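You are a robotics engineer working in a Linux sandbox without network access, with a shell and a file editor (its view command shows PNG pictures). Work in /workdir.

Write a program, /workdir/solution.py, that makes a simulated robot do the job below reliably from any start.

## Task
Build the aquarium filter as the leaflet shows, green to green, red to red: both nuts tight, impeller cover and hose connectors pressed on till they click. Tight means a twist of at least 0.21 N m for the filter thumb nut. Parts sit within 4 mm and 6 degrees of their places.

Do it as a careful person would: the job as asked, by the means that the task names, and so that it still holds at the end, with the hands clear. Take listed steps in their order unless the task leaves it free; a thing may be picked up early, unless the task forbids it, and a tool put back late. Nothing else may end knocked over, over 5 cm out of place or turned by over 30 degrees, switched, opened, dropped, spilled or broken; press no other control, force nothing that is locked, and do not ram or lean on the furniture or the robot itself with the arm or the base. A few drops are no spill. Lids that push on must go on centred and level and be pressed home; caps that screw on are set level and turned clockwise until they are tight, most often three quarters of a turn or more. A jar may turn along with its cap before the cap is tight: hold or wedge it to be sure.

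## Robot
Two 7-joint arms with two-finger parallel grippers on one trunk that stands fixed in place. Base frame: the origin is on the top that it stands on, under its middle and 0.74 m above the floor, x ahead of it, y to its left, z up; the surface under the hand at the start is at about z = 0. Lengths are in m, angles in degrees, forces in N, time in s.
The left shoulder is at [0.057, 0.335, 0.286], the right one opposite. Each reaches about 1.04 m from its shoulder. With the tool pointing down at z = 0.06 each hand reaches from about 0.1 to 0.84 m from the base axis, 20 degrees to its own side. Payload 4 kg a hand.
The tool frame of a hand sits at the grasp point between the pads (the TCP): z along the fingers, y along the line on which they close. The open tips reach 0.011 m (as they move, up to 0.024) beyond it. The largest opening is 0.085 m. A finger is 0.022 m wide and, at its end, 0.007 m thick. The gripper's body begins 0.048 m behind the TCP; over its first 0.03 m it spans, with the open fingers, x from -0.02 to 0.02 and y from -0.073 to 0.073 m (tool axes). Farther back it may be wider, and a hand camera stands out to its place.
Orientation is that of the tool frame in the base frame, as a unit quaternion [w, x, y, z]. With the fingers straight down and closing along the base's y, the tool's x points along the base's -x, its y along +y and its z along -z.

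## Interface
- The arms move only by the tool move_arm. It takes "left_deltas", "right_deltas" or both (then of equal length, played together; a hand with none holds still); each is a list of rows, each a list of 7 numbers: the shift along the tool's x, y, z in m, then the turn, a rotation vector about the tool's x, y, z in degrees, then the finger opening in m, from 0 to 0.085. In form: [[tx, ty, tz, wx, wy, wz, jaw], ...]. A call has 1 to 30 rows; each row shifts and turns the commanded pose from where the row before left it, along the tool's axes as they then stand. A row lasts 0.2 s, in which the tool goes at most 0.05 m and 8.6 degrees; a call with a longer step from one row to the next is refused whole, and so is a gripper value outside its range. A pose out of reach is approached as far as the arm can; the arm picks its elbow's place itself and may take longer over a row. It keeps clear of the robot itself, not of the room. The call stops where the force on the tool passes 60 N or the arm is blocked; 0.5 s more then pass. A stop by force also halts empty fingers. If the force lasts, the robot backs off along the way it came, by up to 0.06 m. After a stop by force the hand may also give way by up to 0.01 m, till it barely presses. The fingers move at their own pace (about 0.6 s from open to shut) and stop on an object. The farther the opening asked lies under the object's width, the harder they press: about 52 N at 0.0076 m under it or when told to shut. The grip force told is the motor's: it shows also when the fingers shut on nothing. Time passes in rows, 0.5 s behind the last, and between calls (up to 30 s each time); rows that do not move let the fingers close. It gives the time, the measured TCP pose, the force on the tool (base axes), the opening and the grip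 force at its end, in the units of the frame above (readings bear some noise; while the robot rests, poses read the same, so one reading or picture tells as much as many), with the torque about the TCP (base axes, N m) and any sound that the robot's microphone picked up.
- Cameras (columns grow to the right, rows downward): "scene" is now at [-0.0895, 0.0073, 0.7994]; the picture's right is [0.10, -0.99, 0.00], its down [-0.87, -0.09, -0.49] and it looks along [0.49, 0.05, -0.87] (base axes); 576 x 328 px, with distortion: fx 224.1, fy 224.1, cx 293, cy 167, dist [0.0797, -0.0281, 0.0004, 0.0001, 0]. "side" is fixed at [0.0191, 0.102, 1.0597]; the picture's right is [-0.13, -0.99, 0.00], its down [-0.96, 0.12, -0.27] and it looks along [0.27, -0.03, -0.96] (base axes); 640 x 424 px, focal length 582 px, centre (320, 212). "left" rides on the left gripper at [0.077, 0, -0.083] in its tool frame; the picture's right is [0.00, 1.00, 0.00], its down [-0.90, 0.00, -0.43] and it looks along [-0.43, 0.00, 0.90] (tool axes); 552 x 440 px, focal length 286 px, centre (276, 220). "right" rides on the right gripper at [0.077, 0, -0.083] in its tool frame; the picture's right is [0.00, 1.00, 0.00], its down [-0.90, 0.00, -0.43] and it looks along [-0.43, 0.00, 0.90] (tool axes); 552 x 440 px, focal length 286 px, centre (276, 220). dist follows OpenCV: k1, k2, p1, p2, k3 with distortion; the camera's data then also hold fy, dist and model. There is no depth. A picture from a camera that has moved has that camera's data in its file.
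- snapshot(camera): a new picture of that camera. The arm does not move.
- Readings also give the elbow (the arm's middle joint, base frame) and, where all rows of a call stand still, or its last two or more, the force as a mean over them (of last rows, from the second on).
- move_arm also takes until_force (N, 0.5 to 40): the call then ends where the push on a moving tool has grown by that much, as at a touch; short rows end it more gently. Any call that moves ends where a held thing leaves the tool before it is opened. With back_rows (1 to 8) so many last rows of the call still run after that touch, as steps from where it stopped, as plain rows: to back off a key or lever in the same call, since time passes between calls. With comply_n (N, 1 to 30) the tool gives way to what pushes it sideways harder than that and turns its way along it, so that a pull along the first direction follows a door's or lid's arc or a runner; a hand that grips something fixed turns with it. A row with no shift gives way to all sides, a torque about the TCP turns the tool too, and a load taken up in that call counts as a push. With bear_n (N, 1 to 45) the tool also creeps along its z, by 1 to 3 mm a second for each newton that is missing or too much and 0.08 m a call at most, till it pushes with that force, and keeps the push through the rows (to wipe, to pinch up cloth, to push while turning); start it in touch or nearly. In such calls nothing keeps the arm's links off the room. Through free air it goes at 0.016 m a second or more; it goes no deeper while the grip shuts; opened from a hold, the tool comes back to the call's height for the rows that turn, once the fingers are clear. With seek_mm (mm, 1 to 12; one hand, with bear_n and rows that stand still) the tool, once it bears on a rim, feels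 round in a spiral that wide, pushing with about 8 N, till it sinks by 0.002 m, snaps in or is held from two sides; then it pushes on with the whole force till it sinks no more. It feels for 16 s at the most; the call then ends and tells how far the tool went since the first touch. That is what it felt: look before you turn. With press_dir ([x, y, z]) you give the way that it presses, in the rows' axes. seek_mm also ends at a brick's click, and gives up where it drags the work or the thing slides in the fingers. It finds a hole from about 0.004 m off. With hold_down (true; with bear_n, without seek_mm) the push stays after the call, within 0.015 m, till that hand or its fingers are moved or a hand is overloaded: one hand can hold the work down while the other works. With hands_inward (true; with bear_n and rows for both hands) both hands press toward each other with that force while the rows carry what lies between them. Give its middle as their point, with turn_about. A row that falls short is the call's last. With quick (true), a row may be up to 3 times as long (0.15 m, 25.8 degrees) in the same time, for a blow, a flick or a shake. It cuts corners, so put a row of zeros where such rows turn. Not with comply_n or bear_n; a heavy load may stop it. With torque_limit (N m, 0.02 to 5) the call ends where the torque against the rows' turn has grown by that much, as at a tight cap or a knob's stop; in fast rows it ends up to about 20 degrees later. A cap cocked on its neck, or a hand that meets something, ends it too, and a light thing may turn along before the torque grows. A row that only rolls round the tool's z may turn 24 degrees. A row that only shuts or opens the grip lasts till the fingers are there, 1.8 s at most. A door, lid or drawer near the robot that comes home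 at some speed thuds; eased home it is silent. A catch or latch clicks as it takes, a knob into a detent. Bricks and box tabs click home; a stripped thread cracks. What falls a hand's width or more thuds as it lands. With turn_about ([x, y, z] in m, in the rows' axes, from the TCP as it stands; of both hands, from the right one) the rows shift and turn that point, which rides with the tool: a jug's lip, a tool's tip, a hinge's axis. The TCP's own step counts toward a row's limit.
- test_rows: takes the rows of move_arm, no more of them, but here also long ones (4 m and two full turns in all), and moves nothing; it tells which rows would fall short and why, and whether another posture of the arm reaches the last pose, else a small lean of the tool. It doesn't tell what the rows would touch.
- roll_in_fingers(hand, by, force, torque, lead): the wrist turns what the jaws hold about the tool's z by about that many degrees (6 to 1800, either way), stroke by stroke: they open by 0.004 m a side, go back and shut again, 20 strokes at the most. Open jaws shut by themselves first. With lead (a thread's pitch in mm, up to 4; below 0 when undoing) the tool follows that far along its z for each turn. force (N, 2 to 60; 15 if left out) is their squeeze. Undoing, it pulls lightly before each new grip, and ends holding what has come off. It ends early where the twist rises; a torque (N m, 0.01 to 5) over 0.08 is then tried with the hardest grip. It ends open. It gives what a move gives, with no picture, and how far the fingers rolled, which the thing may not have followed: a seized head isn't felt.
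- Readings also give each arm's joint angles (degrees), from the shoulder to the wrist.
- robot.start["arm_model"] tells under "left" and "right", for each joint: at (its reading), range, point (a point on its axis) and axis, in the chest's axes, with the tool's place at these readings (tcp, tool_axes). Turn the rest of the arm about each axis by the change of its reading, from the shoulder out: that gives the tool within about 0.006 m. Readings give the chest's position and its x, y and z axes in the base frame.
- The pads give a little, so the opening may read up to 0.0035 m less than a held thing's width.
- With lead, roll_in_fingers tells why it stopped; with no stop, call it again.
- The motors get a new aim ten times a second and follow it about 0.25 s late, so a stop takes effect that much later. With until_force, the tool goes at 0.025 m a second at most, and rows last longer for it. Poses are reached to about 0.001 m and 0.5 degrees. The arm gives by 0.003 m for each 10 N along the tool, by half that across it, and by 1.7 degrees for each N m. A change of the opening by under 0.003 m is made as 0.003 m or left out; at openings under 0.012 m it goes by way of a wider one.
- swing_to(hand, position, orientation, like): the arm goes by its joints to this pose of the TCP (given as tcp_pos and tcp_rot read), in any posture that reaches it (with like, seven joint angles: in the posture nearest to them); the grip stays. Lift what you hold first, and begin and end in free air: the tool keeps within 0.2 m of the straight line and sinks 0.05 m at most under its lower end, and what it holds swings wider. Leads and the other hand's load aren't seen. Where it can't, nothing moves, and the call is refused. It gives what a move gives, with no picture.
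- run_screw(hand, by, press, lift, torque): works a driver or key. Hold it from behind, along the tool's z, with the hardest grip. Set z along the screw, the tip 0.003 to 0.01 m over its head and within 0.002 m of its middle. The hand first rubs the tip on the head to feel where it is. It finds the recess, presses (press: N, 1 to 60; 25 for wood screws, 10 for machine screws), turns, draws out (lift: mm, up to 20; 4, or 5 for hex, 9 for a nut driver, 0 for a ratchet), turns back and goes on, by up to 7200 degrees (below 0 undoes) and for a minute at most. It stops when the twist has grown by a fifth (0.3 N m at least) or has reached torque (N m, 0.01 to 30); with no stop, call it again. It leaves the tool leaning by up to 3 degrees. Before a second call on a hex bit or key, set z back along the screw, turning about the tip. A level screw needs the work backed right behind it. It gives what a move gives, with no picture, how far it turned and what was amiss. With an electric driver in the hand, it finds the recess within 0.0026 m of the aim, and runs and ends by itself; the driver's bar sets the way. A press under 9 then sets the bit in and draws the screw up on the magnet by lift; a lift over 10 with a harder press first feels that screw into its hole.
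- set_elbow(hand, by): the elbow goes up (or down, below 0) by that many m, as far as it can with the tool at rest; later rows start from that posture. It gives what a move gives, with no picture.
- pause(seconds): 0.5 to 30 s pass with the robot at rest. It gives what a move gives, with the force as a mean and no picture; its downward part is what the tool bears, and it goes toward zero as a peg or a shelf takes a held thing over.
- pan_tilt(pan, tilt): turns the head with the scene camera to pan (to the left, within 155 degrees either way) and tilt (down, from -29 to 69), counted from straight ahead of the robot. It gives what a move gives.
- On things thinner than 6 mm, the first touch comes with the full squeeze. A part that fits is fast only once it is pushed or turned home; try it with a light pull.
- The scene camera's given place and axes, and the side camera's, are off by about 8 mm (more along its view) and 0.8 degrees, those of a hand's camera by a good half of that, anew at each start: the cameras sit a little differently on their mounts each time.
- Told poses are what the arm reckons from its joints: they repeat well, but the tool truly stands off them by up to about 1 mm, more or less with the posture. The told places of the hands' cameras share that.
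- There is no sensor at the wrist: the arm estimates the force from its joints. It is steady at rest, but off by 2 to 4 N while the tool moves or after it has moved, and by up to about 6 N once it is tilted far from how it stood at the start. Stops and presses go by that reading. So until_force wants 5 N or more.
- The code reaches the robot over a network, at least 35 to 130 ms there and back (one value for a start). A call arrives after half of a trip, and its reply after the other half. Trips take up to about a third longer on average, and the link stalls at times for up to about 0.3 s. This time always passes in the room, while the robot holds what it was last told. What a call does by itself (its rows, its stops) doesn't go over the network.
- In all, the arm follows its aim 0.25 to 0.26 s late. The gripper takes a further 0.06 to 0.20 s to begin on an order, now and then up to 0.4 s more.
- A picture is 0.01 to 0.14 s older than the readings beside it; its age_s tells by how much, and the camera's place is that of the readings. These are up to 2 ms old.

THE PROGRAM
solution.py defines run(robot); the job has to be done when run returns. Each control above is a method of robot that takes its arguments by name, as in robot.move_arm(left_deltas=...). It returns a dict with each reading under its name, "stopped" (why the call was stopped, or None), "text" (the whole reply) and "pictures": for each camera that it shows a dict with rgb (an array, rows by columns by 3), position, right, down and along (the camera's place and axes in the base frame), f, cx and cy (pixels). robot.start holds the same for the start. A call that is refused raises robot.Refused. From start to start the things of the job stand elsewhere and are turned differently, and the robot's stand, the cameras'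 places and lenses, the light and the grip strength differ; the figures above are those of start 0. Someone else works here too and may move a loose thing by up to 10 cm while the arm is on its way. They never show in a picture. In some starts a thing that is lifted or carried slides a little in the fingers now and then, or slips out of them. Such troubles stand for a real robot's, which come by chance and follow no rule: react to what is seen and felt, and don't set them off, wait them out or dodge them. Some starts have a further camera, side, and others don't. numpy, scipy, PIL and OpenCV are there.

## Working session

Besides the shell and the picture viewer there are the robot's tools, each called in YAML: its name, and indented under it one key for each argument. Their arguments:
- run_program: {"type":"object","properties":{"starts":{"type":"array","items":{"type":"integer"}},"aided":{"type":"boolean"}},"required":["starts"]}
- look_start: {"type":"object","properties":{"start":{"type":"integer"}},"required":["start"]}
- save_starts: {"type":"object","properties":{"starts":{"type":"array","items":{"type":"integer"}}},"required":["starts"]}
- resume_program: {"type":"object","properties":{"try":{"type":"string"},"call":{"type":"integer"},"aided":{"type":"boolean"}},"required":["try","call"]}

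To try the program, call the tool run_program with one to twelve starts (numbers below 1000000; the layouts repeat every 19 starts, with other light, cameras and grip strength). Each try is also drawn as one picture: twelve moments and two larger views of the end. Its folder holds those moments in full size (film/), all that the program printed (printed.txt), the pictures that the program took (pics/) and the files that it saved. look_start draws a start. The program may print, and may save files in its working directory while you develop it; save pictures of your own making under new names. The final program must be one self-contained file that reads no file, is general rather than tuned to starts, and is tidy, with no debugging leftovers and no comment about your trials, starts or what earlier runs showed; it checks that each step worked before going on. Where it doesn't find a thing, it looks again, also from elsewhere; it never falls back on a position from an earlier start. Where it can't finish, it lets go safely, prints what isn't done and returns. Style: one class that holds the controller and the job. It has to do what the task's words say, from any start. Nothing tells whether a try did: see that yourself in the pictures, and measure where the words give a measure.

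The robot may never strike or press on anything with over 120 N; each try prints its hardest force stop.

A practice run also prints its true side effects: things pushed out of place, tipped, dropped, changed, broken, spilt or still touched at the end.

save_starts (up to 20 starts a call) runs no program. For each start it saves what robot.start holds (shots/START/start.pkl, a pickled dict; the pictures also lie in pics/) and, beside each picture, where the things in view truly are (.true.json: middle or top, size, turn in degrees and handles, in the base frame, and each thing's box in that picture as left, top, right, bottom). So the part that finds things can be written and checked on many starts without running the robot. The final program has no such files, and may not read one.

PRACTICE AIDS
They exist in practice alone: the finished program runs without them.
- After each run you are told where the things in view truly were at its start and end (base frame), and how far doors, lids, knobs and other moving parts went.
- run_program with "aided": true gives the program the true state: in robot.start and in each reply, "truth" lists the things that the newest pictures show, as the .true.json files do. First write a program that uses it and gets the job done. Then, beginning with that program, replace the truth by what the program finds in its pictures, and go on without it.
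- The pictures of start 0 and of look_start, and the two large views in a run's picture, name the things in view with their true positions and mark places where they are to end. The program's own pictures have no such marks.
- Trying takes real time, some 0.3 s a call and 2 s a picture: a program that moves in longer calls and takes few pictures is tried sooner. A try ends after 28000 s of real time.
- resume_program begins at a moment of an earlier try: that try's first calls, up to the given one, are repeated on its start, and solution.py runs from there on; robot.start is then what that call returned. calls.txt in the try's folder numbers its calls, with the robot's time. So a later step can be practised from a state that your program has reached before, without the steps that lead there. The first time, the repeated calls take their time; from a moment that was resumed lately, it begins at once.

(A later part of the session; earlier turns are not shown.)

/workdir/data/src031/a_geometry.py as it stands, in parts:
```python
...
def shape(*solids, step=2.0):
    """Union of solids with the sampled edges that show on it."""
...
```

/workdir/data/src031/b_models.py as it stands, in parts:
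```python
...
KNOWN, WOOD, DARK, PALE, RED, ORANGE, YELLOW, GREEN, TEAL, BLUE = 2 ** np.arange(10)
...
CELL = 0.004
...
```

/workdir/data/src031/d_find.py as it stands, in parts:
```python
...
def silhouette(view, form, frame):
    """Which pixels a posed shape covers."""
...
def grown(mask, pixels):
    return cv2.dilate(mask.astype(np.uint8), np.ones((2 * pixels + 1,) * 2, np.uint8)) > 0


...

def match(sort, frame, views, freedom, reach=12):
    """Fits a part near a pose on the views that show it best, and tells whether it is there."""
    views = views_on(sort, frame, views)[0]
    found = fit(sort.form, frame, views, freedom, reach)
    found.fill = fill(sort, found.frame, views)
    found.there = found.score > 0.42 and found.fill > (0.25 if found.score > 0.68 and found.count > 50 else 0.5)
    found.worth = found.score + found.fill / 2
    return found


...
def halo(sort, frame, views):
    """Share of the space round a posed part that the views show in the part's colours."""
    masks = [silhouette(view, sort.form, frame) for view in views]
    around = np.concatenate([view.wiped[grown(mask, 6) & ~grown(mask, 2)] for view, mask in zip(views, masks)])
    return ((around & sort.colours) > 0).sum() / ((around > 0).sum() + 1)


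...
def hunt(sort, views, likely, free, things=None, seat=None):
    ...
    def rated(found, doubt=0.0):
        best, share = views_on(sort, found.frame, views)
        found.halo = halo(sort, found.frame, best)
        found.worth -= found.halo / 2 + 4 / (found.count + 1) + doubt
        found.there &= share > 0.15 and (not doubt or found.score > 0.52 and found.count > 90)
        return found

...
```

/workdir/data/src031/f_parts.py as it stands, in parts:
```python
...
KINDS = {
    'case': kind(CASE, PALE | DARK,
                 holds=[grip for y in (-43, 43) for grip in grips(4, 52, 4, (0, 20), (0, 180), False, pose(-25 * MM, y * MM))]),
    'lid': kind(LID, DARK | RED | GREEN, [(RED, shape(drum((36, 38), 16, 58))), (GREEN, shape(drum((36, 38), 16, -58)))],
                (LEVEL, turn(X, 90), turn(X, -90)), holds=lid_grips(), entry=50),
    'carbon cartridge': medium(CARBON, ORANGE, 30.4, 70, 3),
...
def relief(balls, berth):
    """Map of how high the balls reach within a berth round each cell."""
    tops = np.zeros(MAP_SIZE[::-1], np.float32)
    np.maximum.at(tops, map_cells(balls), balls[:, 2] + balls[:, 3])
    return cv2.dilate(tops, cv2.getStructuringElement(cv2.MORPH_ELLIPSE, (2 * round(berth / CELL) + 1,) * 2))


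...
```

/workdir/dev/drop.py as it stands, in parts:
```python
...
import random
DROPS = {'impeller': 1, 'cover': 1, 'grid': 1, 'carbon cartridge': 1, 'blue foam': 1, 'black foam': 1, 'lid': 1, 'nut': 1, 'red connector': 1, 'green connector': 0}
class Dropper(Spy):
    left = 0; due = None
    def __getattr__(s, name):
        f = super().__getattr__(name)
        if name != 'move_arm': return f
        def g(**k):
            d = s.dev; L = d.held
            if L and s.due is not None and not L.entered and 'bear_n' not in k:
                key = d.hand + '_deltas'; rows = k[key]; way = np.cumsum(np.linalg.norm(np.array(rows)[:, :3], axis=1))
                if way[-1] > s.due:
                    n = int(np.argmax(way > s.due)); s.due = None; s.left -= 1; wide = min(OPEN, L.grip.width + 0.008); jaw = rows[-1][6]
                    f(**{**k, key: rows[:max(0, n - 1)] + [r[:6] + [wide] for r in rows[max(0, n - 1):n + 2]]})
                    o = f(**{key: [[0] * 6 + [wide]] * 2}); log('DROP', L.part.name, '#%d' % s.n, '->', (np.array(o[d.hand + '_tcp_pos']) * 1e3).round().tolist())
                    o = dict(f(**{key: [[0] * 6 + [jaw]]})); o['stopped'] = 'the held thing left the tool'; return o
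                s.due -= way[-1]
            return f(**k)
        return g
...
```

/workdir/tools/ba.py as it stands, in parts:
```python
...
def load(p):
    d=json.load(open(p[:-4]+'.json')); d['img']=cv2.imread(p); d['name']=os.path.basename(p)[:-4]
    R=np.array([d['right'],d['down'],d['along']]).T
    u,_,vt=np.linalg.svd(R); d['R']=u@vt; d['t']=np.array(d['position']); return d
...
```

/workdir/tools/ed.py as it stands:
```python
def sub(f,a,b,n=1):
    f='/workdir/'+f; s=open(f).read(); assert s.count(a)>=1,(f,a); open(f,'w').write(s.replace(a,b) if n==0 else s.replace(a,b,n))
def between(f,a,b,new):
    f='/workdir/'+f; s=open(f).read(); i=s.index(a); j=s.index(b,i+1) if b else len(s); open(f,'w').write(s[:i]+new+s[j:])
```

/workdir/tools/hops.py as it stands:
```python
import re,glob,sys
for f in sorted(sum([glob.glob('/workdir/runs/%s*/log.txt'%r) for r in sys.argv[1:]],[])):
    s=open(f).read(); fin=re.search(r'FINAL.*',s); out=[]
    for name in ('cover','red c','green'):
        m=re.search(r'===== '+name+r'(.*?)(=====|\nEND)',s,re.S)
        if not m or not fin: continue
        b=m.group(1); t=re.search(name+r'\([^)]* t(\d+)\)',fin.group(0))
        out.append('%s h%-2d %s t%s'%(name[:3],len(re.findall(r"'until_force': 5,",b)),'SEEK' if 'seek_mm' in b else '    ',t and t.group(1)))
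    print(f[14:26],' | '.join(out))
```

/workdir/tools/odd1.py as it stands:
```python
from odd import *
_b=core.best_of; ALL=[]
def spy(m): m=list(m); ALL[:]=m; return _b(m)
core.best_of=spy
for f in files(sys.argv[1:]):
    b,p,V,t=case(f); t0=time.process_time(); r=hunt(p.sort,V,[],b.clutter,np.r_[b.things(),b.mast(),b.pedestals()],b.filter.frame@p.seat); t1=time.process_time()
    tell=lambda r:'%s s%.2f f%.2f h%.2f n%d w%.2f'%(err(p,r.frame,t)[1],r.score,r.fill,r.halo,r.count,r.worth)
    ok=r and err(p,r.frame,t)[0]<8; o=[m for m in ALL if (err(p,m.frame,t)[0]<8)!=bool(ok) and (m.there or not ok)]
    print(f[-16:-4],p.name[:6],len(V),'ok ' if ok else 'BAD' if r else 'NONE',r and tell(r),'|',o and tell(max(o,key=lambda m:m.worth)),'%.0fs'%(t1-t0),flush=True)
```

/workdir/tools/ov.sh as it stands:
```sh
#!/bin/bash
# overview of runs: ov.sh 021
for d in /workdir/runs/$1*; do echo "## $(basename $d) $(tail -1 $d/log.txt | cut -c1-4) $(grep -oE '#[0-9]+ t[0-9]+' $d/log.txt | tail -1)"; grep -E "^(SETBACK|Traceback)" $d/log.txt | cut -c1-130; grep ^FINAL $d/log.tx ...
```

```bash
cd /workdir/tools; cat > t.py <<'E'
import pickle,glob,numpy as np,collections
S=collections.defaultdict(list)
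for f in sorted(glob.glob('/tmp/cand_*.pkl')):
    seen=set()
    for name,rows in pickle.load(open(f,'rb')):
        T=[r for r in rows if r['e']<9 and r['there']]; F=[r for r in rows if (r['e']>=60 or r['e']<0) and r['there'] and r['h']<.45 and (r['light'] is None or r['light'][1]>.7)]
        t=max(T,key=lambda r:r['w'],default=None); o=max(F,key=lambda r:r['w'],default=None)
        if t: S[name].append((t['s'],t['f'],t['w']))
        if o and name not in seen:
            seen.add(name); print(f[-7:-4],name[:6],'s%.2f f%.2f h%.2f n%d w%.2f far%.2f t%.0f'%(o['s'],o['f'],o['h'],o['n'],o['w'],o['far'],o['tilt']),(o['c'][:2]*1e3).round())
for k,v in S.items(): print(k,np.min(v,0).round(2),np.median(v,0).round(2))
E
python3 t.py | sort -k2,2 -s | head -70
```

```text
nut [0.56 0.95 1.  ] [0.77 1.   1.24]
lid [0.6  0.84 1.03] [0.76 0.98 1.23]
cover [0.6  0.98 1.05] [0.76 1.   1.23]
case [0.61 0.97 1.08] [0.75 1.   1.21]
impeller [0.61 0.72 1.04] [0.71 0.94 1.16]
stand [0.64 0.81 0.95] [0.71 0.88 1.06]
grid [0.74 0.79 1.17] [0.81 0.96 1.26]
119 black  s0.53 f0.60 h0.10 n381 w0.77 far0.12 t88 [ 467. -135.]
120 black  s0.48 f0.69 h0.14 n412 w0.74 far0.12 t90 [557. -92.]
122 black  s0.44 f0.54 h0.12 n389 w0.64 far0.11 t90 [ 502. -129.]
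123 black  s0.47 f0.56 h0.12 n444 w0.68 far0.12 t89 [ 564. -178.]
152 black  s0.45 f0.66 h0.16 n435 w0.70 far0.12 t88 [555. -40.]
153 black  s0.46 f0.66 h0.15 n409 w0.70 far0.14 t0 [565. -42.]
154 black  s0.47 f0.90 h0.41 n77 w0.66 far1.05 t90 [573. 928.]
155 black  s0.55 f0.71 h0.13 n411 w0.83 far0.12 t92 [564. -85.]
156 black  s0.48 f0.64 h0.10 n423 w0.74 far0.13 t90 [ 561. -182.]
157 black  s0.48 f0.58 h0.07 n379 w0.73 far0.13 t91 [ 463. -121.]
163 black  s0.47 f0.55 h0.04 n393 w0.72 far0.22 t90 [508.  43.]
164 black  s0.46 f0.64 h0.11 n422 w0.71 far0.12 t92 [559. -15.]
168 black  s0.46 f0.51 h0.07 n406 w0.67 far0.22 t90 [ 562. -163.]
169 black  s0.44 f0.64 h0.13 n413 w0.68 far0.18 t0 [556. -43.]
158 black  s0.47 f0.55 h0.05 n423 w0.71 far0.17 t90 [554.  73.]
159 black  s0.53 f0.60 h0.13 n428 w0.76 far0.12 t91 [ 553. -143.]
162 black  s0.55 f0.77 h0.14 n53 w0.78 far0.70 t88 [415. 962.]
170 black  s0.52 f0.56 h0.10 n377 w0.74 far0.25 t90 [156. 226.]
173 black  s0.56 f0.86 h0.10 n80 w0.90 far1.10 t90 [599. 937.]
175 black  s0.49 f0.57 h0.09 n418 w0.72 far0.14 t90 [ 564. -170.]
179 black  s0.52 f0.56 h0.00 n57 w0.73 far0.36 t90 [-107.  -10.]
184 black  s0.47 f0.54 h0.09 n363 w0.68 far0.17 t89 [ 556. -301.]
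carbon cartridge [0.61 0.83 1.09] [0.76 0.98 1.24]
red connector [0.62 0.81 1.05] [0.73 0.96 1.18]
green connector [0.54 0.87 0.98] [0.69 0.94 1.13]
120 cover s0.43 f0.92 h0.41 n298 w0.67 far0.13 t0 [395. 505.]
121 cover s0.42 f1.00 h0.34 n291 w0.74 far0.33 t0 [420. 569.]
122 cover s0.42 f1.00 h0.39 n288 w0.71 far0.33 t0 [370. 515.]
152 cover s0.44 f1.00 h0.34 n303 w0.76 far0.30 t0 [419. 668.]
153 cover s0.45 f0.99 h0.30 n304 w0.78 far0.27 t0 [417. 669.]
155 cover s0.46 f0.97 h0.37 n303 w0.75 far0.25 t0 [392. 557.]
157 cover s0.48 f0.96 h0.35 n296 w0.77 far0.28 t137 [321. 610.]
163 cover s0.49 f0.99 h0.31 n288 w0.82 far0.29 t0 [369. 568.]
169 cover s0.43 f0.97 h0.41 n283 w0.69 far0.33 t88 [420. 563.]
159 cover s0.46 f1.00 h0.39 n287 w0.75 far0.33 t0 [419. 568.]
167 cover s0.43 f0.98 h0.39 n296 w0.71 far0.38 t0 [370. 667.]
170 cover s0.52 f1.00 h0.36 n286 w0.82 far0.33 t0 [418. 566.]
175 cover s0.42 f1.00 h0.36 n282 w0.73 far0.37 t0 [418. 518.]
184 cover s0.47 f0.99 h0.37 n274 w0.77 far0.37 t0 [420. 367.]
blue foam [0.75 0.8  1.22] [0.82 1.   1.3 ]
black foam [0.67 0.98 1.15] [0.82 1.   1.3 ]
155 impell s0.43 f0.50 h0.33 n40 w0.42 far0.36 t180 [-162.   -3.]
159 lid s0.46 f0.51 h0.26 n1368 w0.58 far0.19 t0 [468. -15.]
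179 lid s0.42 f0.51 h0.11 n1311 w0.62 far0.32 t0 [ 404. -381.]
119 nut s0.44 f0.95 h0.37 n133 w0.70 far0.16 t0 [291. 497.]
121 nut s0.45 f0.93 h0.31 n148 w0.74 far0.21 t90 [382. 453.]
123 nut s0.43 f0.77 h0.33 n140 w0.62 far0.26 t88 [379. 452.]
128 nut s0.43 f0.65 h0.27 n163 w0.60 far0.20 t89 [377. 448.]
152 nut s0.50 f0.93 h0.29 n165 w0.80 far0.19 t91 [384. 549.]
153 nut s0.47 f0.92 h0.27 n139 w0.77 far0.15 t0 [384. 546.]
155 nut s0.49 f0.97 h0.30 n152 w0.80 far0.25 t91 [385. 549.]
157 nut s0.48 f0.99 h0.33 n151 w0.78 far0.27 t91 [443. 570.]
169 nut s0.46 f0.92 h0.30 n156 w0.75 far0.24 t89 [381. 452.]
158 nut s0.43 f0.79 h0.34 n140 w0.62 far0.14 t88 [378. 504.]
159 nut s0.50 f1.00 h0.40 n136 w0.77 far0.16 t0 [ 550. -233.]
166 nut s0.43 f0.94 h0.31 n141 w0.71 far0.20 t0 [384. 455.]
167 nut s0.43 f1.00 h0.40 n131 w0.70 far0.27 t0 [337. 553.]
119 red co s0.47 f0.72 h0.20 n171 w0.71 far0.10 t100 [292. 414.]
120 red co s0.44 f0.70 h0.22 n183 w0.66 far0.08 t101 [391. 418.]
121 red co s0.43 f0.70 h0.24 n195 w0.64 far0.11 t100 [391. 376.]
123 red co s0.45 f0.87 h0.45 n49 w0.58 far0.58 t101 [745. 796.]
128 red co s0.45 f0.71 h0.23 n184 w0.66 far0.10 t100 [391. 369.]
152 red co s0.51 f0.69 h0.18 n170 w0.74 far0.11 t101 [393. 471.]
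```

```bash
cd /workdir/tools; export OMP_NUM_THREADS=1; python3 t.py | grep -E "^[0-9]+ (red|green|grid|carb|blue)" | sort -k7,7 | awk '{print}' | sed -E 's/ co / /' | sort -k7,7 | tail -8; cat > e.py <<'E'
from ed import *
sub('src/d_find.py','''def match(sort, frame''','''def surroundings(view, form, frame):
    """Which pixels lie just outside a posed shape."""
    mask = silhouette(view, form, frame)
    return grown(mask, 6) & ~grown(mask, 2)


def lightness(sort, frame, views):
    """How bright a posed part looks against what lies round it."""
    inner, outer = ([view.image[(region(view, sort.form, frame) > 0) & (view.colours > 0), 1] for view in views]
                    for region in (silhouette, surroundings))
    return np.median(np.concatenate([[1], *inner])) / (np.median(np.concatenate([[0], *outer])) + 1)


def match(sort, frame''')
sub('src/d_find.py','''    found.worth = found.score + found.fill / 2
''','''    found.there = found.there and (sort.colours != PALE or lightness(sort, found.frame, views) > 0.7)
    found.worth = found.score + found.fill / 2
''')
sub('src/d_find.py','''    masks = [silhouette(view, sort.form, frame) for view in views]
    around = np.concatenate([view.wiped[grown(mask, 6) & ~grown(mask, 2)] for view, mask in zip(views, masks)])''','''    around = np.concatenate([view.wiped[surroundings(view, sort.form, frame)] for view in views])''')
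sub('tools/odd1.py','V,[],b.clutter,','V,[],relief(b.clutter,CELL)==0,')
E
python3 e.py; cat odd.py; ls ../data/odd | wc -l; (python3 odd1.py 028 > /tmp/o1 2>&1 & python3 odd1.py 029 > /tmp/o2 2>&1; wait); cut -c1-150 /tmp/o1 /tmp/o2
```

```text
119 red s0.47 f0.72 h0.20 n171 w0.71 far0.10 t100 [292. 414.]
163 red s0.51 f0.71 h0.23 n187 w0.73 far0.14 t100 [343. 373.]
167 red s0.48 f0.72 h0.18 n167 w0.73 far0.20 t101 [332. 463.]
170 red s0.52 f0.71 h0.25 n189 w0.73 far0.17 t101 [384. 361.]
152 red s0.51 f0.69 h0.18 n170 w0.74 far0.11 t101 [393. 471.]
157 red s0.50 f0.72 h0.19 n167 w0.74 far0.10 t100 [291. 413.]
184 red s0.52 f0.68 h0.19 n168 w0.74 far0.16 t100 [380. 173.]
153 red s0.55 f0.71 h0.22 n167 w0.77 far0.06 t101 [381. 474.]
from lib import *
import time
_src=open('/workdir/dev/base.py').read(); exec(_src[_src.index('def fmt('):_src.index('class Spy')])
def case(f):
    d=pickle.load(open(f,'rb')); b=FilterBuilder(Record(start=d['start'])); b.clutter,b.spots,b.cameras=d['clutter'],d['spots'],d['cameras']; b.clutter=b.clutter[b.clutter[:,3]<0.01]
    if '028_' in f and d['truth']: b.clutter=b.clutter[np.linalg.norm(b.clutter[:,:2]-d['truth']['centre'][:2],axis=1)>0.09]
    mk=lambda n,s,f,l:Record(name=n,sort=s,frame=f,lost=l,vague=False,seat=None,fast=False,rolled=0)
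    col=functools.reduce(lambda a,k:a|KINDS[k].colours,d['seated'],PALE|DARK)
    b.parts=[mk(n,KINDS[n] if n!='case' or len(form.solids)==len(CASE.solids) else kind(form,col),fr,False) for n,form,fr in d['known']]; b.filter=b.parts[0]
    V=[Record(**v) for v in d['views']]
    for v in V: v.image=cv2.imdecode(v.image,1).astype(np.float32); b.overview(b.develop(v))
    for p in b.parts: wipe(V,p.sort,p.frame)
    p=mk(d['name'],KINDS[d['name']],V[0].tool,True); b.parts.append(p); p.seat=d.get('seat')
    if p.seat is None: p.seat=[pose(x*MM,0,z*MM) for n,x,z in LEAFLET if n==p.name][-1]
    return b,p,V,d['truth']
def files(args): return sorted(sum([glob.glob('/workdir/data/odd/%s*'%a) for a in args or ['']],[]))
def err(p,frame,t):
    if not t: return 999,'no truth'
    e=np.linalg.norm(carry(frame,p.sort.middle)-t['centre'])/MM; a=angle(frame[:3,2],Z); da=min(abs(a-t['tilt']),abs(180-a-t['tilt']) if len(p.sort.form.solids)==1 else 999)
    return e+da/2,'err %.1f tilt %.0f/%d'%(e,a,t['tilt'])
37
028_133_0075 impell 4 ok  err 1.6 tilt 0/0 s0.84 f0.95 h0.00 n367 w1.25 | err 15.9 tilt 173/0 s0.59 f0.94 h0.00 n254 w0.98 11s
028_134_0126 impell 4 ok  err 0.7 tilt 0/0 s0.55 f0.98 h0.00 n301 w1.03 | [] 10s
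028_134_0189 cover 8 ok  err 0.6 tilt 139/138 s0.48 f1.00 h0.04 n596 w0.96 | [] 9s
028_134_0372 grid 4 ok  err 2.8 tilt 180/0 s0.78 f0.93 h0.00 n222 w1.16 | [] 6s
028_134_0442 grid 4 ok  err 1.9 tilt 164/16 s0.89 f1.00 h0.01 n244 w1.31 | err 6.7 tilt 90/16 s0.69 f1.00 h0.00 n257 w1.12 7s
028_134_0627 carbon 4 ok  err 0.9 tilt 0/0 s0.76 f1.00 h0.00 n351 w1.25 | err 8.1 tilt 89/0 s0.47 f0.97 h0.07 n359 w0.91 6s
028_134_0691 blue f 4 ok  err 0.5 tilt 0/0 s0.83 f1.00 h0.00 n374 w1.32 | err 9.4 tilt 90/0 s0.60 f0.97 h0.00 n394 w1.01 6s
028_134_0757 black  4 ok  err 2.1 tilt 10/11 s0.76 f1.00 h0.03 n369 w1.18 | err 9.7 tilt 90/11 s0.61 f0.97 h0.03 n425 w1.01 7s
028_136_0074 impell 4 ok  err 0.2 tilt 77/76 s0.62 f0.96 h0.00 n286 w1.09 | [] 8s
028_136_0162 cover 4 ok  err 0.6 tilt 139/138 s0.69 f1.00 h0.00 n290 w1.18 | [] 8s
028_136_0304 grid 4 ok  err 2.0 tilt 107/107 s0.87 f0.99 h0.00 n312 w1.29 | err 12.9 tilt 89/107 s0.70 f1.00 h0.11 n243 w1.13 6s
028_136_0495 grid 4 ok  err 1.1 tilt 178/3 s0.82 f0.98 h0.00 n231 w1.24 | err 5.9 tilt 87/3 s0.69 f0.99 h0.00 n248 w1.11 6s
028_136_0562 carbon 4 ok  err 0.2 tilt 0/0 s0.72 f0.98 h0.00 n353 w1.20 | err 6.0 tilt 90/0 s0.56 f0.95 h0.00 n352 w0.97 6s
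028_136_0654 blue f 4 ok  err 0.5 tilt 108/106 s0.82 f1.00 h0.00 n452 w1.25 | err 11.6 tilt 89/106 s0.50 f1.00 h0.01 n456 w0.98 5s
028_136_1121 black  4 ok  err 2.1 tilt 91/90 s0.78 f1.00 h0.03 n401 w1.25 | err 158.1 tilt 3/90 s0.55 f0.91 h0.00 n231 w0.96 7s
028_136_1186 lid 4 ok  err 0.6 tilt 0/0 s0.63 f0.98 h0.00 n1368 w1.12 | [] 13s
028_136_1267 nut 8 ok  err 0.7 tilt 0/0 s0.66 f1.00 h0.00 n303 w1.15 | [] 5s
028_136_1347 nut 8 ok  err 0.5 tilt 0/0 s0.72 f1.00 h0.00 n299 w1.20 | err 0.5 tilt 179/0 s0.43 f1.00 h0.03 n463 w0.90 6s
028_136_1476 red co 8 ok  err 0.2 tilt 0/0 s0.60 f0.84 h0.00 n352 w1.01 | [] 7s
028_139_0075 impell 4 ok  err 0.8 tilt 76/76 s0.76 f0.99 h0.03 n288 w1.22 | [] 9s
028_139_0215 cover 4 BAD err 4.2 tilt 88/76 s0.61 f0.94 h0.00 n252 w1.06 | [] 6s
028_139_0383 grid 4 ok  err 0.6 tilt 90/90 s0.93 f1.00 h0.00 n419 w1.42 | err 269.1 tilt 91/90 s0.53 f0.88 h0.03 n342 w0.88 5s
028_139_0491 grid 4 ok  err 1.3 tilt 71/109 s0.88 f1.00 h0.00 n373 w1.30 | err 16.1 tilt 91/109 s0.67 f1.00 h0.12 n244 w1.10 5s
028_139_0600 carbon 4 ok  err 1.1 tilt 0/0 s0.77 f0.96 h0.00 n353 w1.24 | err 6.3 tilt 88/0 s0.54 f0.93 h0.00 n356 w0.99 5s
028_139_0663 blue f 4 ok  err 0.7 tilt 0/0 s0.83 f1.00 h0.00 n368 w1.25 | err 6.5 tilt 89/0 s0.62 f0.98 h0.00 n428 w1.04 6s
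028_139_0984 black  4 ok  err 1.2 tilt 0/0 s0.86 f1.00 h0.00 n382 w1.35 | err 8.5 tilt 90/0 s0.55 f0.99 h0.03 n404 w1.01 7s
028_139_1047 lid 4 ok  err 1.0 tilt 25/25 s0.81 f0.97 h0.00 n1478 w1.23 | [] 15s
029_140_0077 impell 4 ok  err 0.5 tilt 1/0 s0.69 f0.94 h0.00 n132 w1.10 | [] 10s
029_140_0143 cover 4 BAD err 372.4 tilt 89/22 s0.62 f0.99 h0.33 n33 w0.84 | [] 8s
029_142_0075 impell 4 ok  err 1.4 tilt 76/76 s0.78 f0.94 h0.00 n240 w1.23 | err 23.8 tilt 77/76 s0.46 f0.79 h0.09 n267 w0.79 9s
029_142_0251 cover 16 ok  err 1.1 tilt 138/137 s0.64 f1.00 h0.01 n526 w1.13 | err 13.9 tilt 41/137 s0.65 f1.00 h0.01 n508 w1.08 9s
029_142_0450 grid 8 ok  err 1.2 tilt 89/90 s0.95 f0.99 h0.02 n732 w1.43 | err 795.7 tilt 89/90 s0.56 f0.99 h0.15 n39 w0.89 6s
029_143_0075 impell 4 ok  err 1.9 tilt 81/76 s0.67 f0.92 h0.00 n254 w1.05 | [] 9s
029_143_0221 cover 8 ok  err 0.7 tilt 139/138 s0.76 f1.00 h0.02 n655 w1.24 | err 14.6 tilt 42/138 s0.58 f1.00 h0.02 n613 w1.01 9s
029_143_0417 grid 4 BAD err 40.3 tilt 2/53 s0.54 f0.99 h0.05 n182 w0.95 | [] 6s
029_145_0627 cover 8 ok  err 0.8 tilt 0/0 s0.82 f1.00 h0.03 n510 w1.30 | [] 7s
029_145_0712 grid 4 NONE None | [] 6s
```

```bash
cd /workdir/tools; export OMP_NUM_THREADS=1; cat > e.py <<'E'
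from ed import *
sub('src/d_find.py','found.there &= share > 0.15 and (not doubt','found.there &= share > 0.15 and found.worth > 0.86 and (not doubt')
between('dev/drop.py','DROPS = {','class Dropper',"DROPS = {k: int(k == 'grid') for k in KINDS}\n")
E
python3 e.py; cd ..; grep -n "def bear\|def wriggle\|def hunt\|def match" dev/*.py; python3 tools/build.py dev/base.py dev/trace.py dev/drop.py; python3 -c "import solution"; rm -rf data/src032; cp -r src data/src032
```

```text
dev/exp7.py:4:    def bear(self, force, shift=(0, 0), **options):
dev/trace.py:2:def match(sort, frame, views, freedom, reach=12):
2257 lines
```

run_program:
  starts: [177,180,181,198,192,184,185,186]
  aided: true

```text
start 177: the program ran to its end; ended at 2830 s after 1243 calls; force stops 0; side effects: none; picture: runs/032_start177/film.png
truly, at the start (base frame, m): filter case middle [0.298, -0.017, 0.06], turned -97.0 degrees; filter impeller middle [0.155, 0.107, 0.022], turned 110.0 degrees; filter grid middle [0.243, 0.319, 0.05], turned -102.0 degrees; filter grid middle [0.233, 0.275, 0.05], turned -102.0 degrees; black filter foam middle [0.464, 0.392, 0.045], turned 71.0 degrees; blue filter foam middle [0.397, 0.184, 0.045], turned -12.0 degrees; carbon cartridge middle [0.148, -0.015, 0.045], turned 120.0 degrees; filter lid middle [0.439, -0.056, 0.028], turned 89.0 degrees; impeller cover middle [0.06, -0.078, 0.017], turned -101.0 degrees; filter thumb nut middle [0.329, 0.142, 0.009], turned 4.0 degrees; filter thumb nut middle [0.308, -0.199, 0.009], turned 27.0 degrees; green hose connector middle [0.319, -0.266, 0.011], turned -160.0 degrees; red hose connector middle [0.367, -0.332, 0.011], turned 140.0 degrees; drip stand middle [0.232, 0.27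, 0.013], turned -102.0 degrees; fountain crown middle [0.385, 0.418, 0.01], turned -90.0 degrees; aquarium filter leaflet middle [0.625, -0.022, 0.133], turned -86.0 degrees
truly, at the end (base frame, m): filter case middle [0.298, -0.016, 0.06], turned -97.0 degrees; filter impeller middle [0.289, -0.086, 0.054], turned 144.0 degrees; filter grid middle [0.305, 0.035, 0.051], turned 83.0 degrees; filter grid middle [0.298, -0.017, 0.051], turned 83.0 degrees; black filter foam middle [0.31, 0.06, 0.051], turned 84.0 degrees; blue filter foam middle [0.301, 0.01, 0.051], turned -97.0 degrees; carbon cartridge middle [0.294, -0.041, 0.051], turned 83.0 degrees; filter lid middle [0.299, -0.016, 0.098], turned -97.0 degrees; impeller cover middle [0.29, -0.086, 0.077], turned -80.0 degrees; filter thumb nut middle [0.285, -0.125, 0.114], turned -25.0 degrees; filter thumb nut middle [0.312, 0.093, 0.114], turned 88.0 degrees; green hose connector middle [0.306, 0.042, 0.13], turned 5.0 degrees; red hose connector middle [0.291, -0.073, 0.13], turned 122.0 degrees; drip stand middle [0.233, 0.271, 0.013], turned -102.0 degrees; aquarium filter leaflet middle [0.625, -0.022, 0.133], turned -86.0 degrees; fountain motor base middle [0.32, 0.77, 0.051], turned -90.0 degrees
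9 setbacks; gave up []

start 180: the program ran to its end; ended at 3085 s after 1240 calls; force stops 0; side effects: none; picture: runs/032_start180/film.png
truly, at the start (base frame, m): filter case middle [0.299, -0.12, 0.06], turned -80.0 degrees; filter impeller middle [0.254, 0.103, 0.022], turned 56.0 degrees; filter grid middle [0.209, 0.263, 0.05], turned -70.0 degrees; filter grid middle [0.225, 0.221, 0.05], turned -70.0 degrees; black filter foam middle [0.535, 0.236, 0.045], turned -95.0 degrees; blue filter foam middle [0.37, 0.19, 0.045], turned 131.0 degrees; carbon cartridge middle [0.446, 0.037, 0.045], turned -48.0 degrees; filter lid middle [0.446, -0.154, 0.028], turned -89.0 degrees; impeller cover middle [0.113, 0.016, 0.017], turned 139.0 degrees; filter thumb nut middle [0.161, -0.129, 0.009], turned 171.0 degrees; filter thumb nut middle [0.344, -0.297, 0.009], turned 164.0 degrees; green hose connector middle [0.268, -0.325, 0.011], turned -79.0 degrees; red hose connector middle [0.27, -0.425, 0.011], turned 97.0 degrees; aquarium filter leaflet middle [0.627, -0.113, 0.133], turned -85.0 degrees; mailer leaflet middle [0.861, -0.12, 0.133], turned 90.0 degrees
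truly, at the end (base frame, m): filter case middle [0.299, -0.121, 0.06], turned -80.0 degrees; filter impeller middle [0.312, -0.19, 0.054], turned -19.0 degrees; filter grid middle [0.3, -0.122, 0.051], turned 100.0 degrees; filter grid middle [0.29, -0.069, 0.051], turned -80.0 degrees; black filter foam middle [0.285, -0.042, 0.051], turned -80.0 degrees; blue filter foam middle [0.294, -0.094, 0.051], turned -80.0 degrees; carbon cartridge middle [0.303, -0.143, 0.051], turned -80.0 degrees; filter lid middle [0.299, -0.121, 0.098], turned -80.0 degrees; impeller cover middle [0.312, -0.19, 0.077], turned -90.0 degrees; filter thumb nut middle [0.319, -0.229, 0.114], turned -115.0 degrees; filter thumb nut middle [0.28, -0.012, 0.114], turned -112.0 degrees; green hose connector middle [0.289, -0.064, 0.13], turned 10.0 degrees; red hose connector middle [0.31, -0.178, 0.13], turned 121.0 degrees; aquarium filter leaflet middle [0.627, -0.113, 0.133], turned -85.0 degrees; drip stand middle [0.226, 0.217, 0.013], turned -70.0 degrees; fountain motor base middle [0.32, 0.72, 0.051], turned -90.0 degrees
9 setbacks; gave up []

start 181: the program ran to its end; ended at 2201 s after 996 calls; force stops 0; side effects: none; picture: runs/032_start181/film.png
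truly, at the start (base frame, m): filter case middle [0.229, -0.088, 0.06], turned -92.0 degrees; filter impeller middle [0.454, 0.067, 0.022], turned 98.0 degrees; filter grid middle [0.179, 0.181, 0.05], turned -109.0 degrees; filter grid middle [0.165, 0.139, 0.05], turned -109.0 degrees; black filter foam middle [0.408, 0.207, 0.045], turned -96.0 degrees; blue filter foam middle [0.304, 0.166, 0.045], turned -98.0 degrees; carbon cartridge middle [0.331, 0.314, 0.045], turned 95.0 degrees; filter lid middle [0.391, -0.147, 0.028], turned -101.0 degrees; impeller cover middle [0.369, 0.045, 0.017], turned 28.0 degrees; filter thumb nut middle [0.153, -0.251, 0.009], turned -132.0 degrees; filter thumb nut middle [0.076, -0.194, 0.009], turned 113.0 degrees; green hose connector middle [0.313, -0.35, 0.011], turned 148.0 degrees; red hose connector middle [0.264, -0.294, 0.011], turned -2.0 degrees; aquarium filter leaflet middle [0.587, -0.072, 0.133], turned -91.0 degrees; drip stand middle [0.163, 0.135, 0.013], turned -109.0 degrees; fountain crown middle [0.335, 0.368, 0.01], turned -90.0 degrees
truly, at the end (base frame, m): filter case middle [0.225, -0.086, 0.06], turned -89.0 degrees; filter impeller middle [0.225, -0.157, 0.054], turned -149.0 degrees; filter grid middle [0.224, -0.087, 0.051], turned 91.0 degrees; filter grid middle [0.223, -0.035, 0.051], turned 91.0 degrees; black filter foam middle [0.222, -0.008, 0.051], turned 91.0 degrees; blue filter foam middle [0.224, -0.06, 0.051], turned -89.0 degrees; carbon cartridge middle [0.225, -0.111, 0.051], turned 91.0 degrees; filter lid middle [0.224, -0.087, 0.098], turned -89.0 degrees; impeller cover middle [0.226, -0.157, 0.077], turned 0.0 degrees; filter thumb nut middle [0.223, 0.024, 0.114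], turned -126.0 degrees; filter thumb nut middle [0.226, -0.196, 0.115], turned 44.0 degrees; green hose connector middle [0.223, -0.028, 0.13], turned -20.0 degrees; red hose connector middle [0.225, -0.144, 0.13], turned 89.0 degrees; drip stand middle [0.163, 0.135, 0.013], turned -109.0 degrees; fountain motor base middle [0.27, 0.72, 0.051], turned -90.0 degrees; aquarium filter leaflet middle [0.587, -0.072, 0.133], turned -91.0 degrees
4 setbacks; gave up []

start 198: the program ran to its end; ended at 1898 s after 789 calls; force stops 0; side effects: none; picture: runs/032_start198/film.png
truly, at the start (base frame, m): filter case middle [0.177, -0.155, 0.06], turned -108.0 degrees; filter impeller middle [0.402, 0.121, 0.022], turned 111.0 degrees; filter grid middle [0.238, 0.185, 0.05], turned -86.0 degrees; filter grid middle [0.242, 0.14, 0.05], turned -86.0 degrees; black filter foam middle [0.115, 0.051, 0.045], turned -23.0 degrees; blue filter foam middle [0.399, -0.051, 0.045], turned 6.0 degrees; carbon cartridge middle [0.412, 0.194, 0.045], turned -78.0 degrees; filter lid middle [0.382, -0.266, 0.028], turned -79.0 degrees; impeller cover middle [0.14, -0.344, 0.017], turned 90.0 degrees; filter thumb nut middle [0.21, -0.33, 0.009], turned -49.0 degrees; filter thumb nut middle [0.264, -0.363, 0.009], turned -25.0 degrees; green hose connector middle [0.166, -0.449, 0.011], turned -124.0 degrees; red hose connector middle [0.292, -0.422, 0.011], turned -4.0 degrees; aquarium filter leaflet middle [0.579, -0.073, 0.133], turned -91.0 degrees; drip stand middle [0.242, 0.136, 0.013], turned -86.0 degrees
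truly, at the end (base frame, m): filter case middle [0.213, -0.136, 0.06], turned -97.0 degrees; filter impeller middle [0.204, -0.206, 0.054], turned 83.0 degrees; filter grid middle [0.213, -0.138, 0.051], turned 84.0 degrees; filter grid middle [0.219, -0.085, 0.051], turned -96.0 degrees; black filter foam middle [0.223, -0.06, 0.051], turned -96.0 degrees; blue filter foam middle [0.215, -0.112, 0.051], turned 84.0 degrees; carbon cartridge middle [0.21, -0.16, 0.051], turned -96.0 degrees; filter lid middle [0.213, -0.137, 0.098], turned -97.0 degrees; impeller cover middle [0.205, -0.206, 0.077], turned -4.0 degrees; filter thumb nut middle [0.225, -0.027, 0.114], turned -17.0 degrees; filter thumb nut middle [0.2, -0.246, 0.114], turned 12.0 degrees; green hose connector middle [0.22, -0.08, 0.13], turned 123.0 degrees; red hose connector middle [0.207, -0.195, 0.131], turned -95.0 degrees; drip stand middle [0.242, 0.137, 0.013], turned -86.0 degrees; fountain motor base middle [0.27, 0.67, 0.051], turned -90.0 degrees; aquarium filter leaflet middle [0.579, -0.073, 0.133], turned -91.0 degrees
5 setbacks; gave up []

start 192: the program ran to its end; ended at 1691 s after 756 calls; force stops 0; side effects: none; picture: runs/032_start192/film.png
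truly, at the start (base frame, m): filter case middle [0.059, -0.687, 0.06], turned 64.0 degrees; filter impeller middle [0.227, -0.084, 0.022], turned 83.0 degrees; filter grid middle [0.112, -0.142, 0.05], turned -78.0 degrees; filter grid middle [0.122, -0.186, 0.05], turned -78.0 degrees; black filter foam middle [0.329, -0.08, 0.045], turned -89.0 degrees; blue filter foam middle [0.505, -0.119, 0.045], turned 104.0 degrees; carbon cartridge middle [0.37, -0.295, 0.045], turned 76.0 degrees; filter lid middle [0.397, -0.518, 0.028], turned -94.0 degrees; impeller cover middle [0.176, -0.503, 0.017], turned 56.0 degrees; filter thumb nut middle [0.307, -0.602, 0.009], turned 50.0 degrees; filter thumb nut middle [0.247, -0.677, 0.009], turned -49.0 degrees; green hose connector middle [0.186, -0.413, 0.011], turned 161.0 degrees; red hose connector middle [0.433, -0.691, 0.011], turned -32.0 degrees; aquarium filter leaflet middle [0.575, -0.4, 0.133], turned -91.0 degrees; fountain crown middle [0.335, 0.018, 0.01], turned -90.0 degrees; small fountain tier middle [0.355, 0.11, 0.017], turned -90.0 degrees
truly, at the end (base frame, m): filter case middle [0.06, -0.687, 0.06], turned 63.0 degrees; filter impeller middle [0.093, -0.624, 0.054], turned -57.0 degrees; filter grid middle [0.036, -0.734, 0.051], turned -117.0 degrees; filter grid middle [0.061, -0.686, 0.051], turned -117.0 degrees; black filter foam middle [0.024, -0.756, 0.051], turned 63.0 degrees; blue filter foam middle [0.049, -0.71, 0.051], turned -117.0 degrees; carbon cartridge middle [0.071, -0.667, 0.051], turned -117.0 degrees; filter lid middle [0.06, -0.687, 0.098], turned 63.0 degrees; impeller cover middle [0.092, -0.624, 0.077], turned -91.0 degrees; filter thumb nut middle [0.01,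 -0.785, 0.114], turned 69.0 degrees; filter thumb nut middle [0.11, -0.589, 0.114], turned -35.0 degrees; green hose connector middle [0.034, -0.739, 0.13], turned -5.0 degrees; red hose connector middle [0.087, -0.636, 0.13], turned 174.0 degrees
2 setbacks; gave up []

start 184: the program ran to its end; ended at 3820 s after 1604 calls; force stops 0; side effects: af grid2 is still touched; picture: runs/032_start184/film.png
truly, at the start (base frame, m): filter case middle [0.285, -0.25, 0.06], turned -90.0 degrees; filter impeller middle [0.467, -0.103, 0.022], turned -131.0 degrees; filter grid middle [0.287, 0.025, 0.05], turned -95.0 degrees; filter grid middle [0.283, -0.02, 0.05], turned -95.0 degrees; black filter foam middle [0.406, -0.006, 0.045], turned -121.0 degrees; blue filter foam middle [0.139, 0.068, 0.045], turned 48.0 degrees; carbon cartridge middle [0.383, -0.13, 0.045], turned -154.0 degrees; filter lid middle [0.429, -0.356, 0.028], turned -81.0 degrees; impeller cover middle [0.16, -0.414, 0.017], turned -103.0 degrees; filter thumb nut middle [0.16, -0.577, 0.009], turned 98.0 degrees; filter thumb nut middle [0.345, -0.661, 0.009], turned 82.0 degrees; green hose connector middle [0.177, -0.321, 0.011], turned -31.0 degrees; red hose connector middle [0.15, -0.252, 0.011], turned 120.0 degrees; aquarium filter leaflet middle [0.625, -0.241, 0.133], turned -95.0 degrees; drip stand middle [0.282, -0.024, 0.013], turned -95.0 degrees; fountain crown middle [0.385, 0.168, 0.01], turned -90.0 degrees
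truly, at the end (base frame, m): filter case middle [0.3, -0.251, 0.06], turned -78.0 degrees; filter impeller middle [0.315, -0.32, 0.054], turned -77.0 degrees; filter grid middle [0.596, 0.234, 0.002], turned 75.0 degrees; filter grid middle [0.046, -0.267, 0.038], turned -76.0 degrees; black filter foam middle [0.283, -0.175, 0.051], turned -77.0 degrees; blue filter foam middle [0.294, -0.226, 0.051], turned 102.0 degrees; carbon cartridge middle [0.305, -0.274, 0.051], turned -78.0 degrees; filter lid middle [0.3, -0.25, 0.098], turned -78.0 degrees; impeller cover middle [0.315, -0.32, 0.077], turned -61.0 degrees; filter thumb nut middle [0.277, -0.143, 0.114], turned 156.0 degrees; filter thumb nut middle [0.323, -0.358, 0.114], turned 131.0 degrees; green hose connector middle [0.288, -0.193, 0.13], turned -39.0 degrees; red hose connector middle [0.312, -0.307, 0.131], turned -87.0 degrees; drip stand middle [0.282, -0.024, 0.013], turned -95.0 degrees; aquarium filter leaflet middle [0.625, -0.241, 0.133], turned -95.0 degrees
15 setbacks; gave up ['grid', 'grid']

start 185: the program ran to its end; ended at 1360 s after 775 calls; force stops 0; side effects: none; picture: runs/032_start185/film.png
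truly, at the start (base frame, m): filter case middle [0.277, -0.032, 0.06], turned -90.0 degrees; filter impeller middle [0.143, -0.049, 0.022], turned 108.0 degrees; filter grid middle [0.342, 0.255, 0.05], turned -67.0 degrees; filter grid middle [0.36, 0.214, 0.05], turned -67.0 degrees; black filter foam middle [0.483, 0.093, 0.045], turned 89.0 degrees; blue filter foam middle [0.147, 0.155, 0.045], turned 8.0 degrees; carbon cartridge middle [0.397, 0.019, 0.045], turned -15.0 degrees; filter lid middle [0.407, -0.185, 0.028], turned -97.0 degrees; impeller cover middle [0.16, -0.277, 0.017], turned 173.0 degrees; filter thumb nut middle [0.29, -0.244, 0.009], turned -95.0 degrees; filter thumb nut middle [0.423, -0.352, 0.009], turned 76.0 degrees; green hose connector middle [0.263, -0.315, 0.011], turned -7.0 degrees; red hose connector middle [0.193, 0.027, 0.011], turned 76.0 degrees; drip stand middle [0.362, 0.209, 0.013], turned -67.0 degrees; fountain crown middle [0.385, 0.368, 0.01], turned -90.0 degrees; aquarium filter leaflet middle [0.631, -0.04, 0.133], turned -90.0 degrees
truly, at the end (base frame, m): filter case middle [0.278, -0.032, 0.06], turned -90.0 degrees; filter impeller middle [0.277, -0.102, 0.054], turned 90.0 degrees; filter grid middle [0.48, 0.232, 0.002], turned 106.0 degrees; filter grid middle [0.278, 0.004, 0.025], turned 0.0 degrees; black filter foam middle [0.483, 0.093, 0.045], turned 89.0 degrees; blue filter foam middle [0.147, 0.155, 0.045], turned 8.0 degrees; carbon cartridge middle [0.397, 0.019, 0.045], turned -15.0 degrees; filter lid middle [0.407, -0.185, 0.028], turned -97.0 degrees; impeller cover middle [0.278, -0.102, 0.077], turned -97.0 degrees; filter thumb nut middle [0.29, -0.244, 0.009], turned -95.0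 degrees; filter thumb nut middle [0.423, -0.352, 0.009], turned 76.0 degrees; green hose connector middle [0.263, -0.315, 0.011], turned -7.0 degrees; red hose connector middle [0.193, 0.027, 0.011], turned 76.0 degrees; drip stand middle [0.362, 0.209, 0.013], turned -67.0 degrees; fountain crown middle [0.385, 0.368, 0.01], turned -90.0 degrees; small fountain tier middle [0.405, 0.46, 0.017], turned -90.0 degrees
Stopped: the grid catches. Not fitted: grid, grid, carbon cartridge, blue foam, black foam, lid, nut, nut, red connector, green connector.
The hand could not be cleared: stopped in row 7 (right hand): the held thing left the tool; the commanded pose is now the measured one.
6 setbacks; gave up ['grid']

start 186: the program ran to its end; ended at 2278 s after 898 calls; force stops 0; side effects: none; picture: runs/032_start186/film.png
truly, at the start (base frame, m): filter case middle [0.249, -0.022, 0.06], turned -96.0 degrees; filter impeller middle [0.192, 0.27, 0.022], turned -84.0 degrees; filter grid middle [0.308, 0.29, 0.05], turned -109.0 degrees; filter grid middle [0.294, 0.247, 0.05], turned -109.0 degrees; black filter foam middle [0.415, 0.231, 0.045], turned -35.0 degrees; blue filter foam middle [0.423, 0.123, 0.045], turned 146.0 degrees; carbon cartridge middle [0.132, -0.089, 0.045], turned -116.0 degrees; filter lid middle [0.398, -0.064, 0.028], turned -103.0 degrees; impeller cover middle [0.118, 0.133, 0.017], turned 0.0 degrees; filter thumb nut middle [0.382, -0.351, 0.009], turned 123.0 degrees; filter thumb nut middle [0.273, -0.251, 0.009], turned 164.0 degrees; green hose connector middle [0.104, -0.228, 0.011], turned 36.0 degrees; red hose connector middle [0.444, -0.236, 0.011], turned 54.0 degrees; aquarium filter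 leaflet middle [0.585, 0.057, 0.133], turned -89.0 degrees; drip stand middle [0.292, 0.243, 0.013], turned -109.0 degrees; mailer leaflet middle [0.811, -0.02, 0.133], turned 90.0 degrees
truly, at the end (base frame, m): filter case middle [0.249, -0.021, 0.06], turned -97.0 degrees; filter impeller middle [0.241, -0.091, 0.054], turned 23.0 degrees; filter grid middle [0.249, -0.022, 0.051], turned -97.0 degrees; filter grid middle [0.255, 0.031, 0.051], turned 83.0 degrees; black filter foam middle [0.258, 0.057, 0.051], turned 83.0 degrees; blue filter foam middle [0.254, 0.003, 0.051], turned 84.0 degrees; carbon cartridge middle [0.246, -0.046, 0.051], turned -96.0 degrees; filter lid middle [0.25, -0.021, 0.098], turned -97.0 degrees; impeller cover middle [0.241, -0.091, 0.077], turned -30.0 degrees; filter thumb nut middle [0.237, -0.13, 0.115], turned 108.0 degrees; filter thumb nut middle [0.262, 0.088, 0.114], turned -163.0 degrees; green hose connector middle [0.256, 0.037, 0.13], turned -32.0 degrees; red hose connector middle [0.243, -0.079, 0.13], turned -28.0 degrees; drip stand middle [0.292, 0.243, 0.013], turned -109.0 degrees; aquarium filter leaflet middle [0.585, 0.057, 0.133], turned -89.0 degrees
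5 setbacks; gave up []
```

```bash
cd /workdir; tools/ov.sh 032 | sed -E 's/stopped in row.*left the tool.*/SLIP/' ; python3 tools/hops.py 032
```

```text
## 032_start177 END  #1243 t2830
SETBACK #134 the grid is not where it was
SETBACK #183 the held thing left the tool
SETBACK #239 the grid is not where it was
SETBACK #311 the grid is not where it was
SETBACK #412 the grid is not where it was
SETBACK #489 the held thing left the tool
SETBACK #641 the hand fell short
SETBACK #979 the red connector catches
SETBACK #1049 SLIP
## 032_start180 END  #1240 t3085
SETBACK #166 the held thing left the tool
SETBACK #200 the grid is not where it was
SETBACK #236 the hand fell short
SETBACK #360 the grid is not where it was
SETBACK #476 the held thing left the tool
SETBACK #542 the grid is not where it was
SETBACK #587 SLIP
SETBACK #687 the grid is not where it was
SETBACK #754 the grid is not where it was
## 032_start181 END  #996 t2201
SETBACK #141 the held thing left the tool
SETBACK #296 the held thing left the tool
SETBACK #501 the fingers met something over the black foam
SETBACK #603 the nut is not where it was
## 032_start184 END  #1604 t3820
SETBACK #117 SLIP
SETBACK #256 SLIP
SETBACK #314 SLIP
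SETBACK #558 the held thing left the tool
SETBACK #658 the fingers missed the grid
SETBACK #760 no hand can take the grid
SETBACK #825 no hand can take the grid
SETBACK #887 no hand can take the grid
SETBACK #960 no hand can take the grid
SETBACK #993 the held thing left the tool
SETBACK #1074 the fingers met something over the grid
SETBACK #1110 the fingers met something over the grid
SETBACK #1190 the fingers missed the grid
SETBACK #1218 no hand can take the grid
SETBACK #1246 no hand can take the grid
## 032_start185 END  #775 t1360
SETBACK #162 the held thing left the tool
SETBACK #308 the grid catches
SETBACK #489 the grid catches
SETBACK #600 the grid catches
SETBACK #621 the grid is not where it was
SETBACK #769 the grid catches
## 032_start186 END  #898 t2278
SETBACK #141 the held thing left the tool
SETBACK #200 the grid is not where it was
SETBACK #243 SLIP
SETBACK #347 the grid is not where it was
SETBACK #427 the held thing left the tool
## 032_start192 END  #756 t1691
SETBACK #171 the held thing left the tool
SETBACK #249 the held thing left the tool
## 032_start198 END  #789 t1898
SETBACK #187 the held thing left the tool
SETBACK #250 the grid is not where it was
SETBACK #294 the held thing left the tool
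SETBACK #486 the nut is not where it was
SETBACK #579 the hand fell short
032_start177 
032_start180 
032_start181 
032_start184 
032_start185 
032_start186 
032_start192 
032_start198 
```

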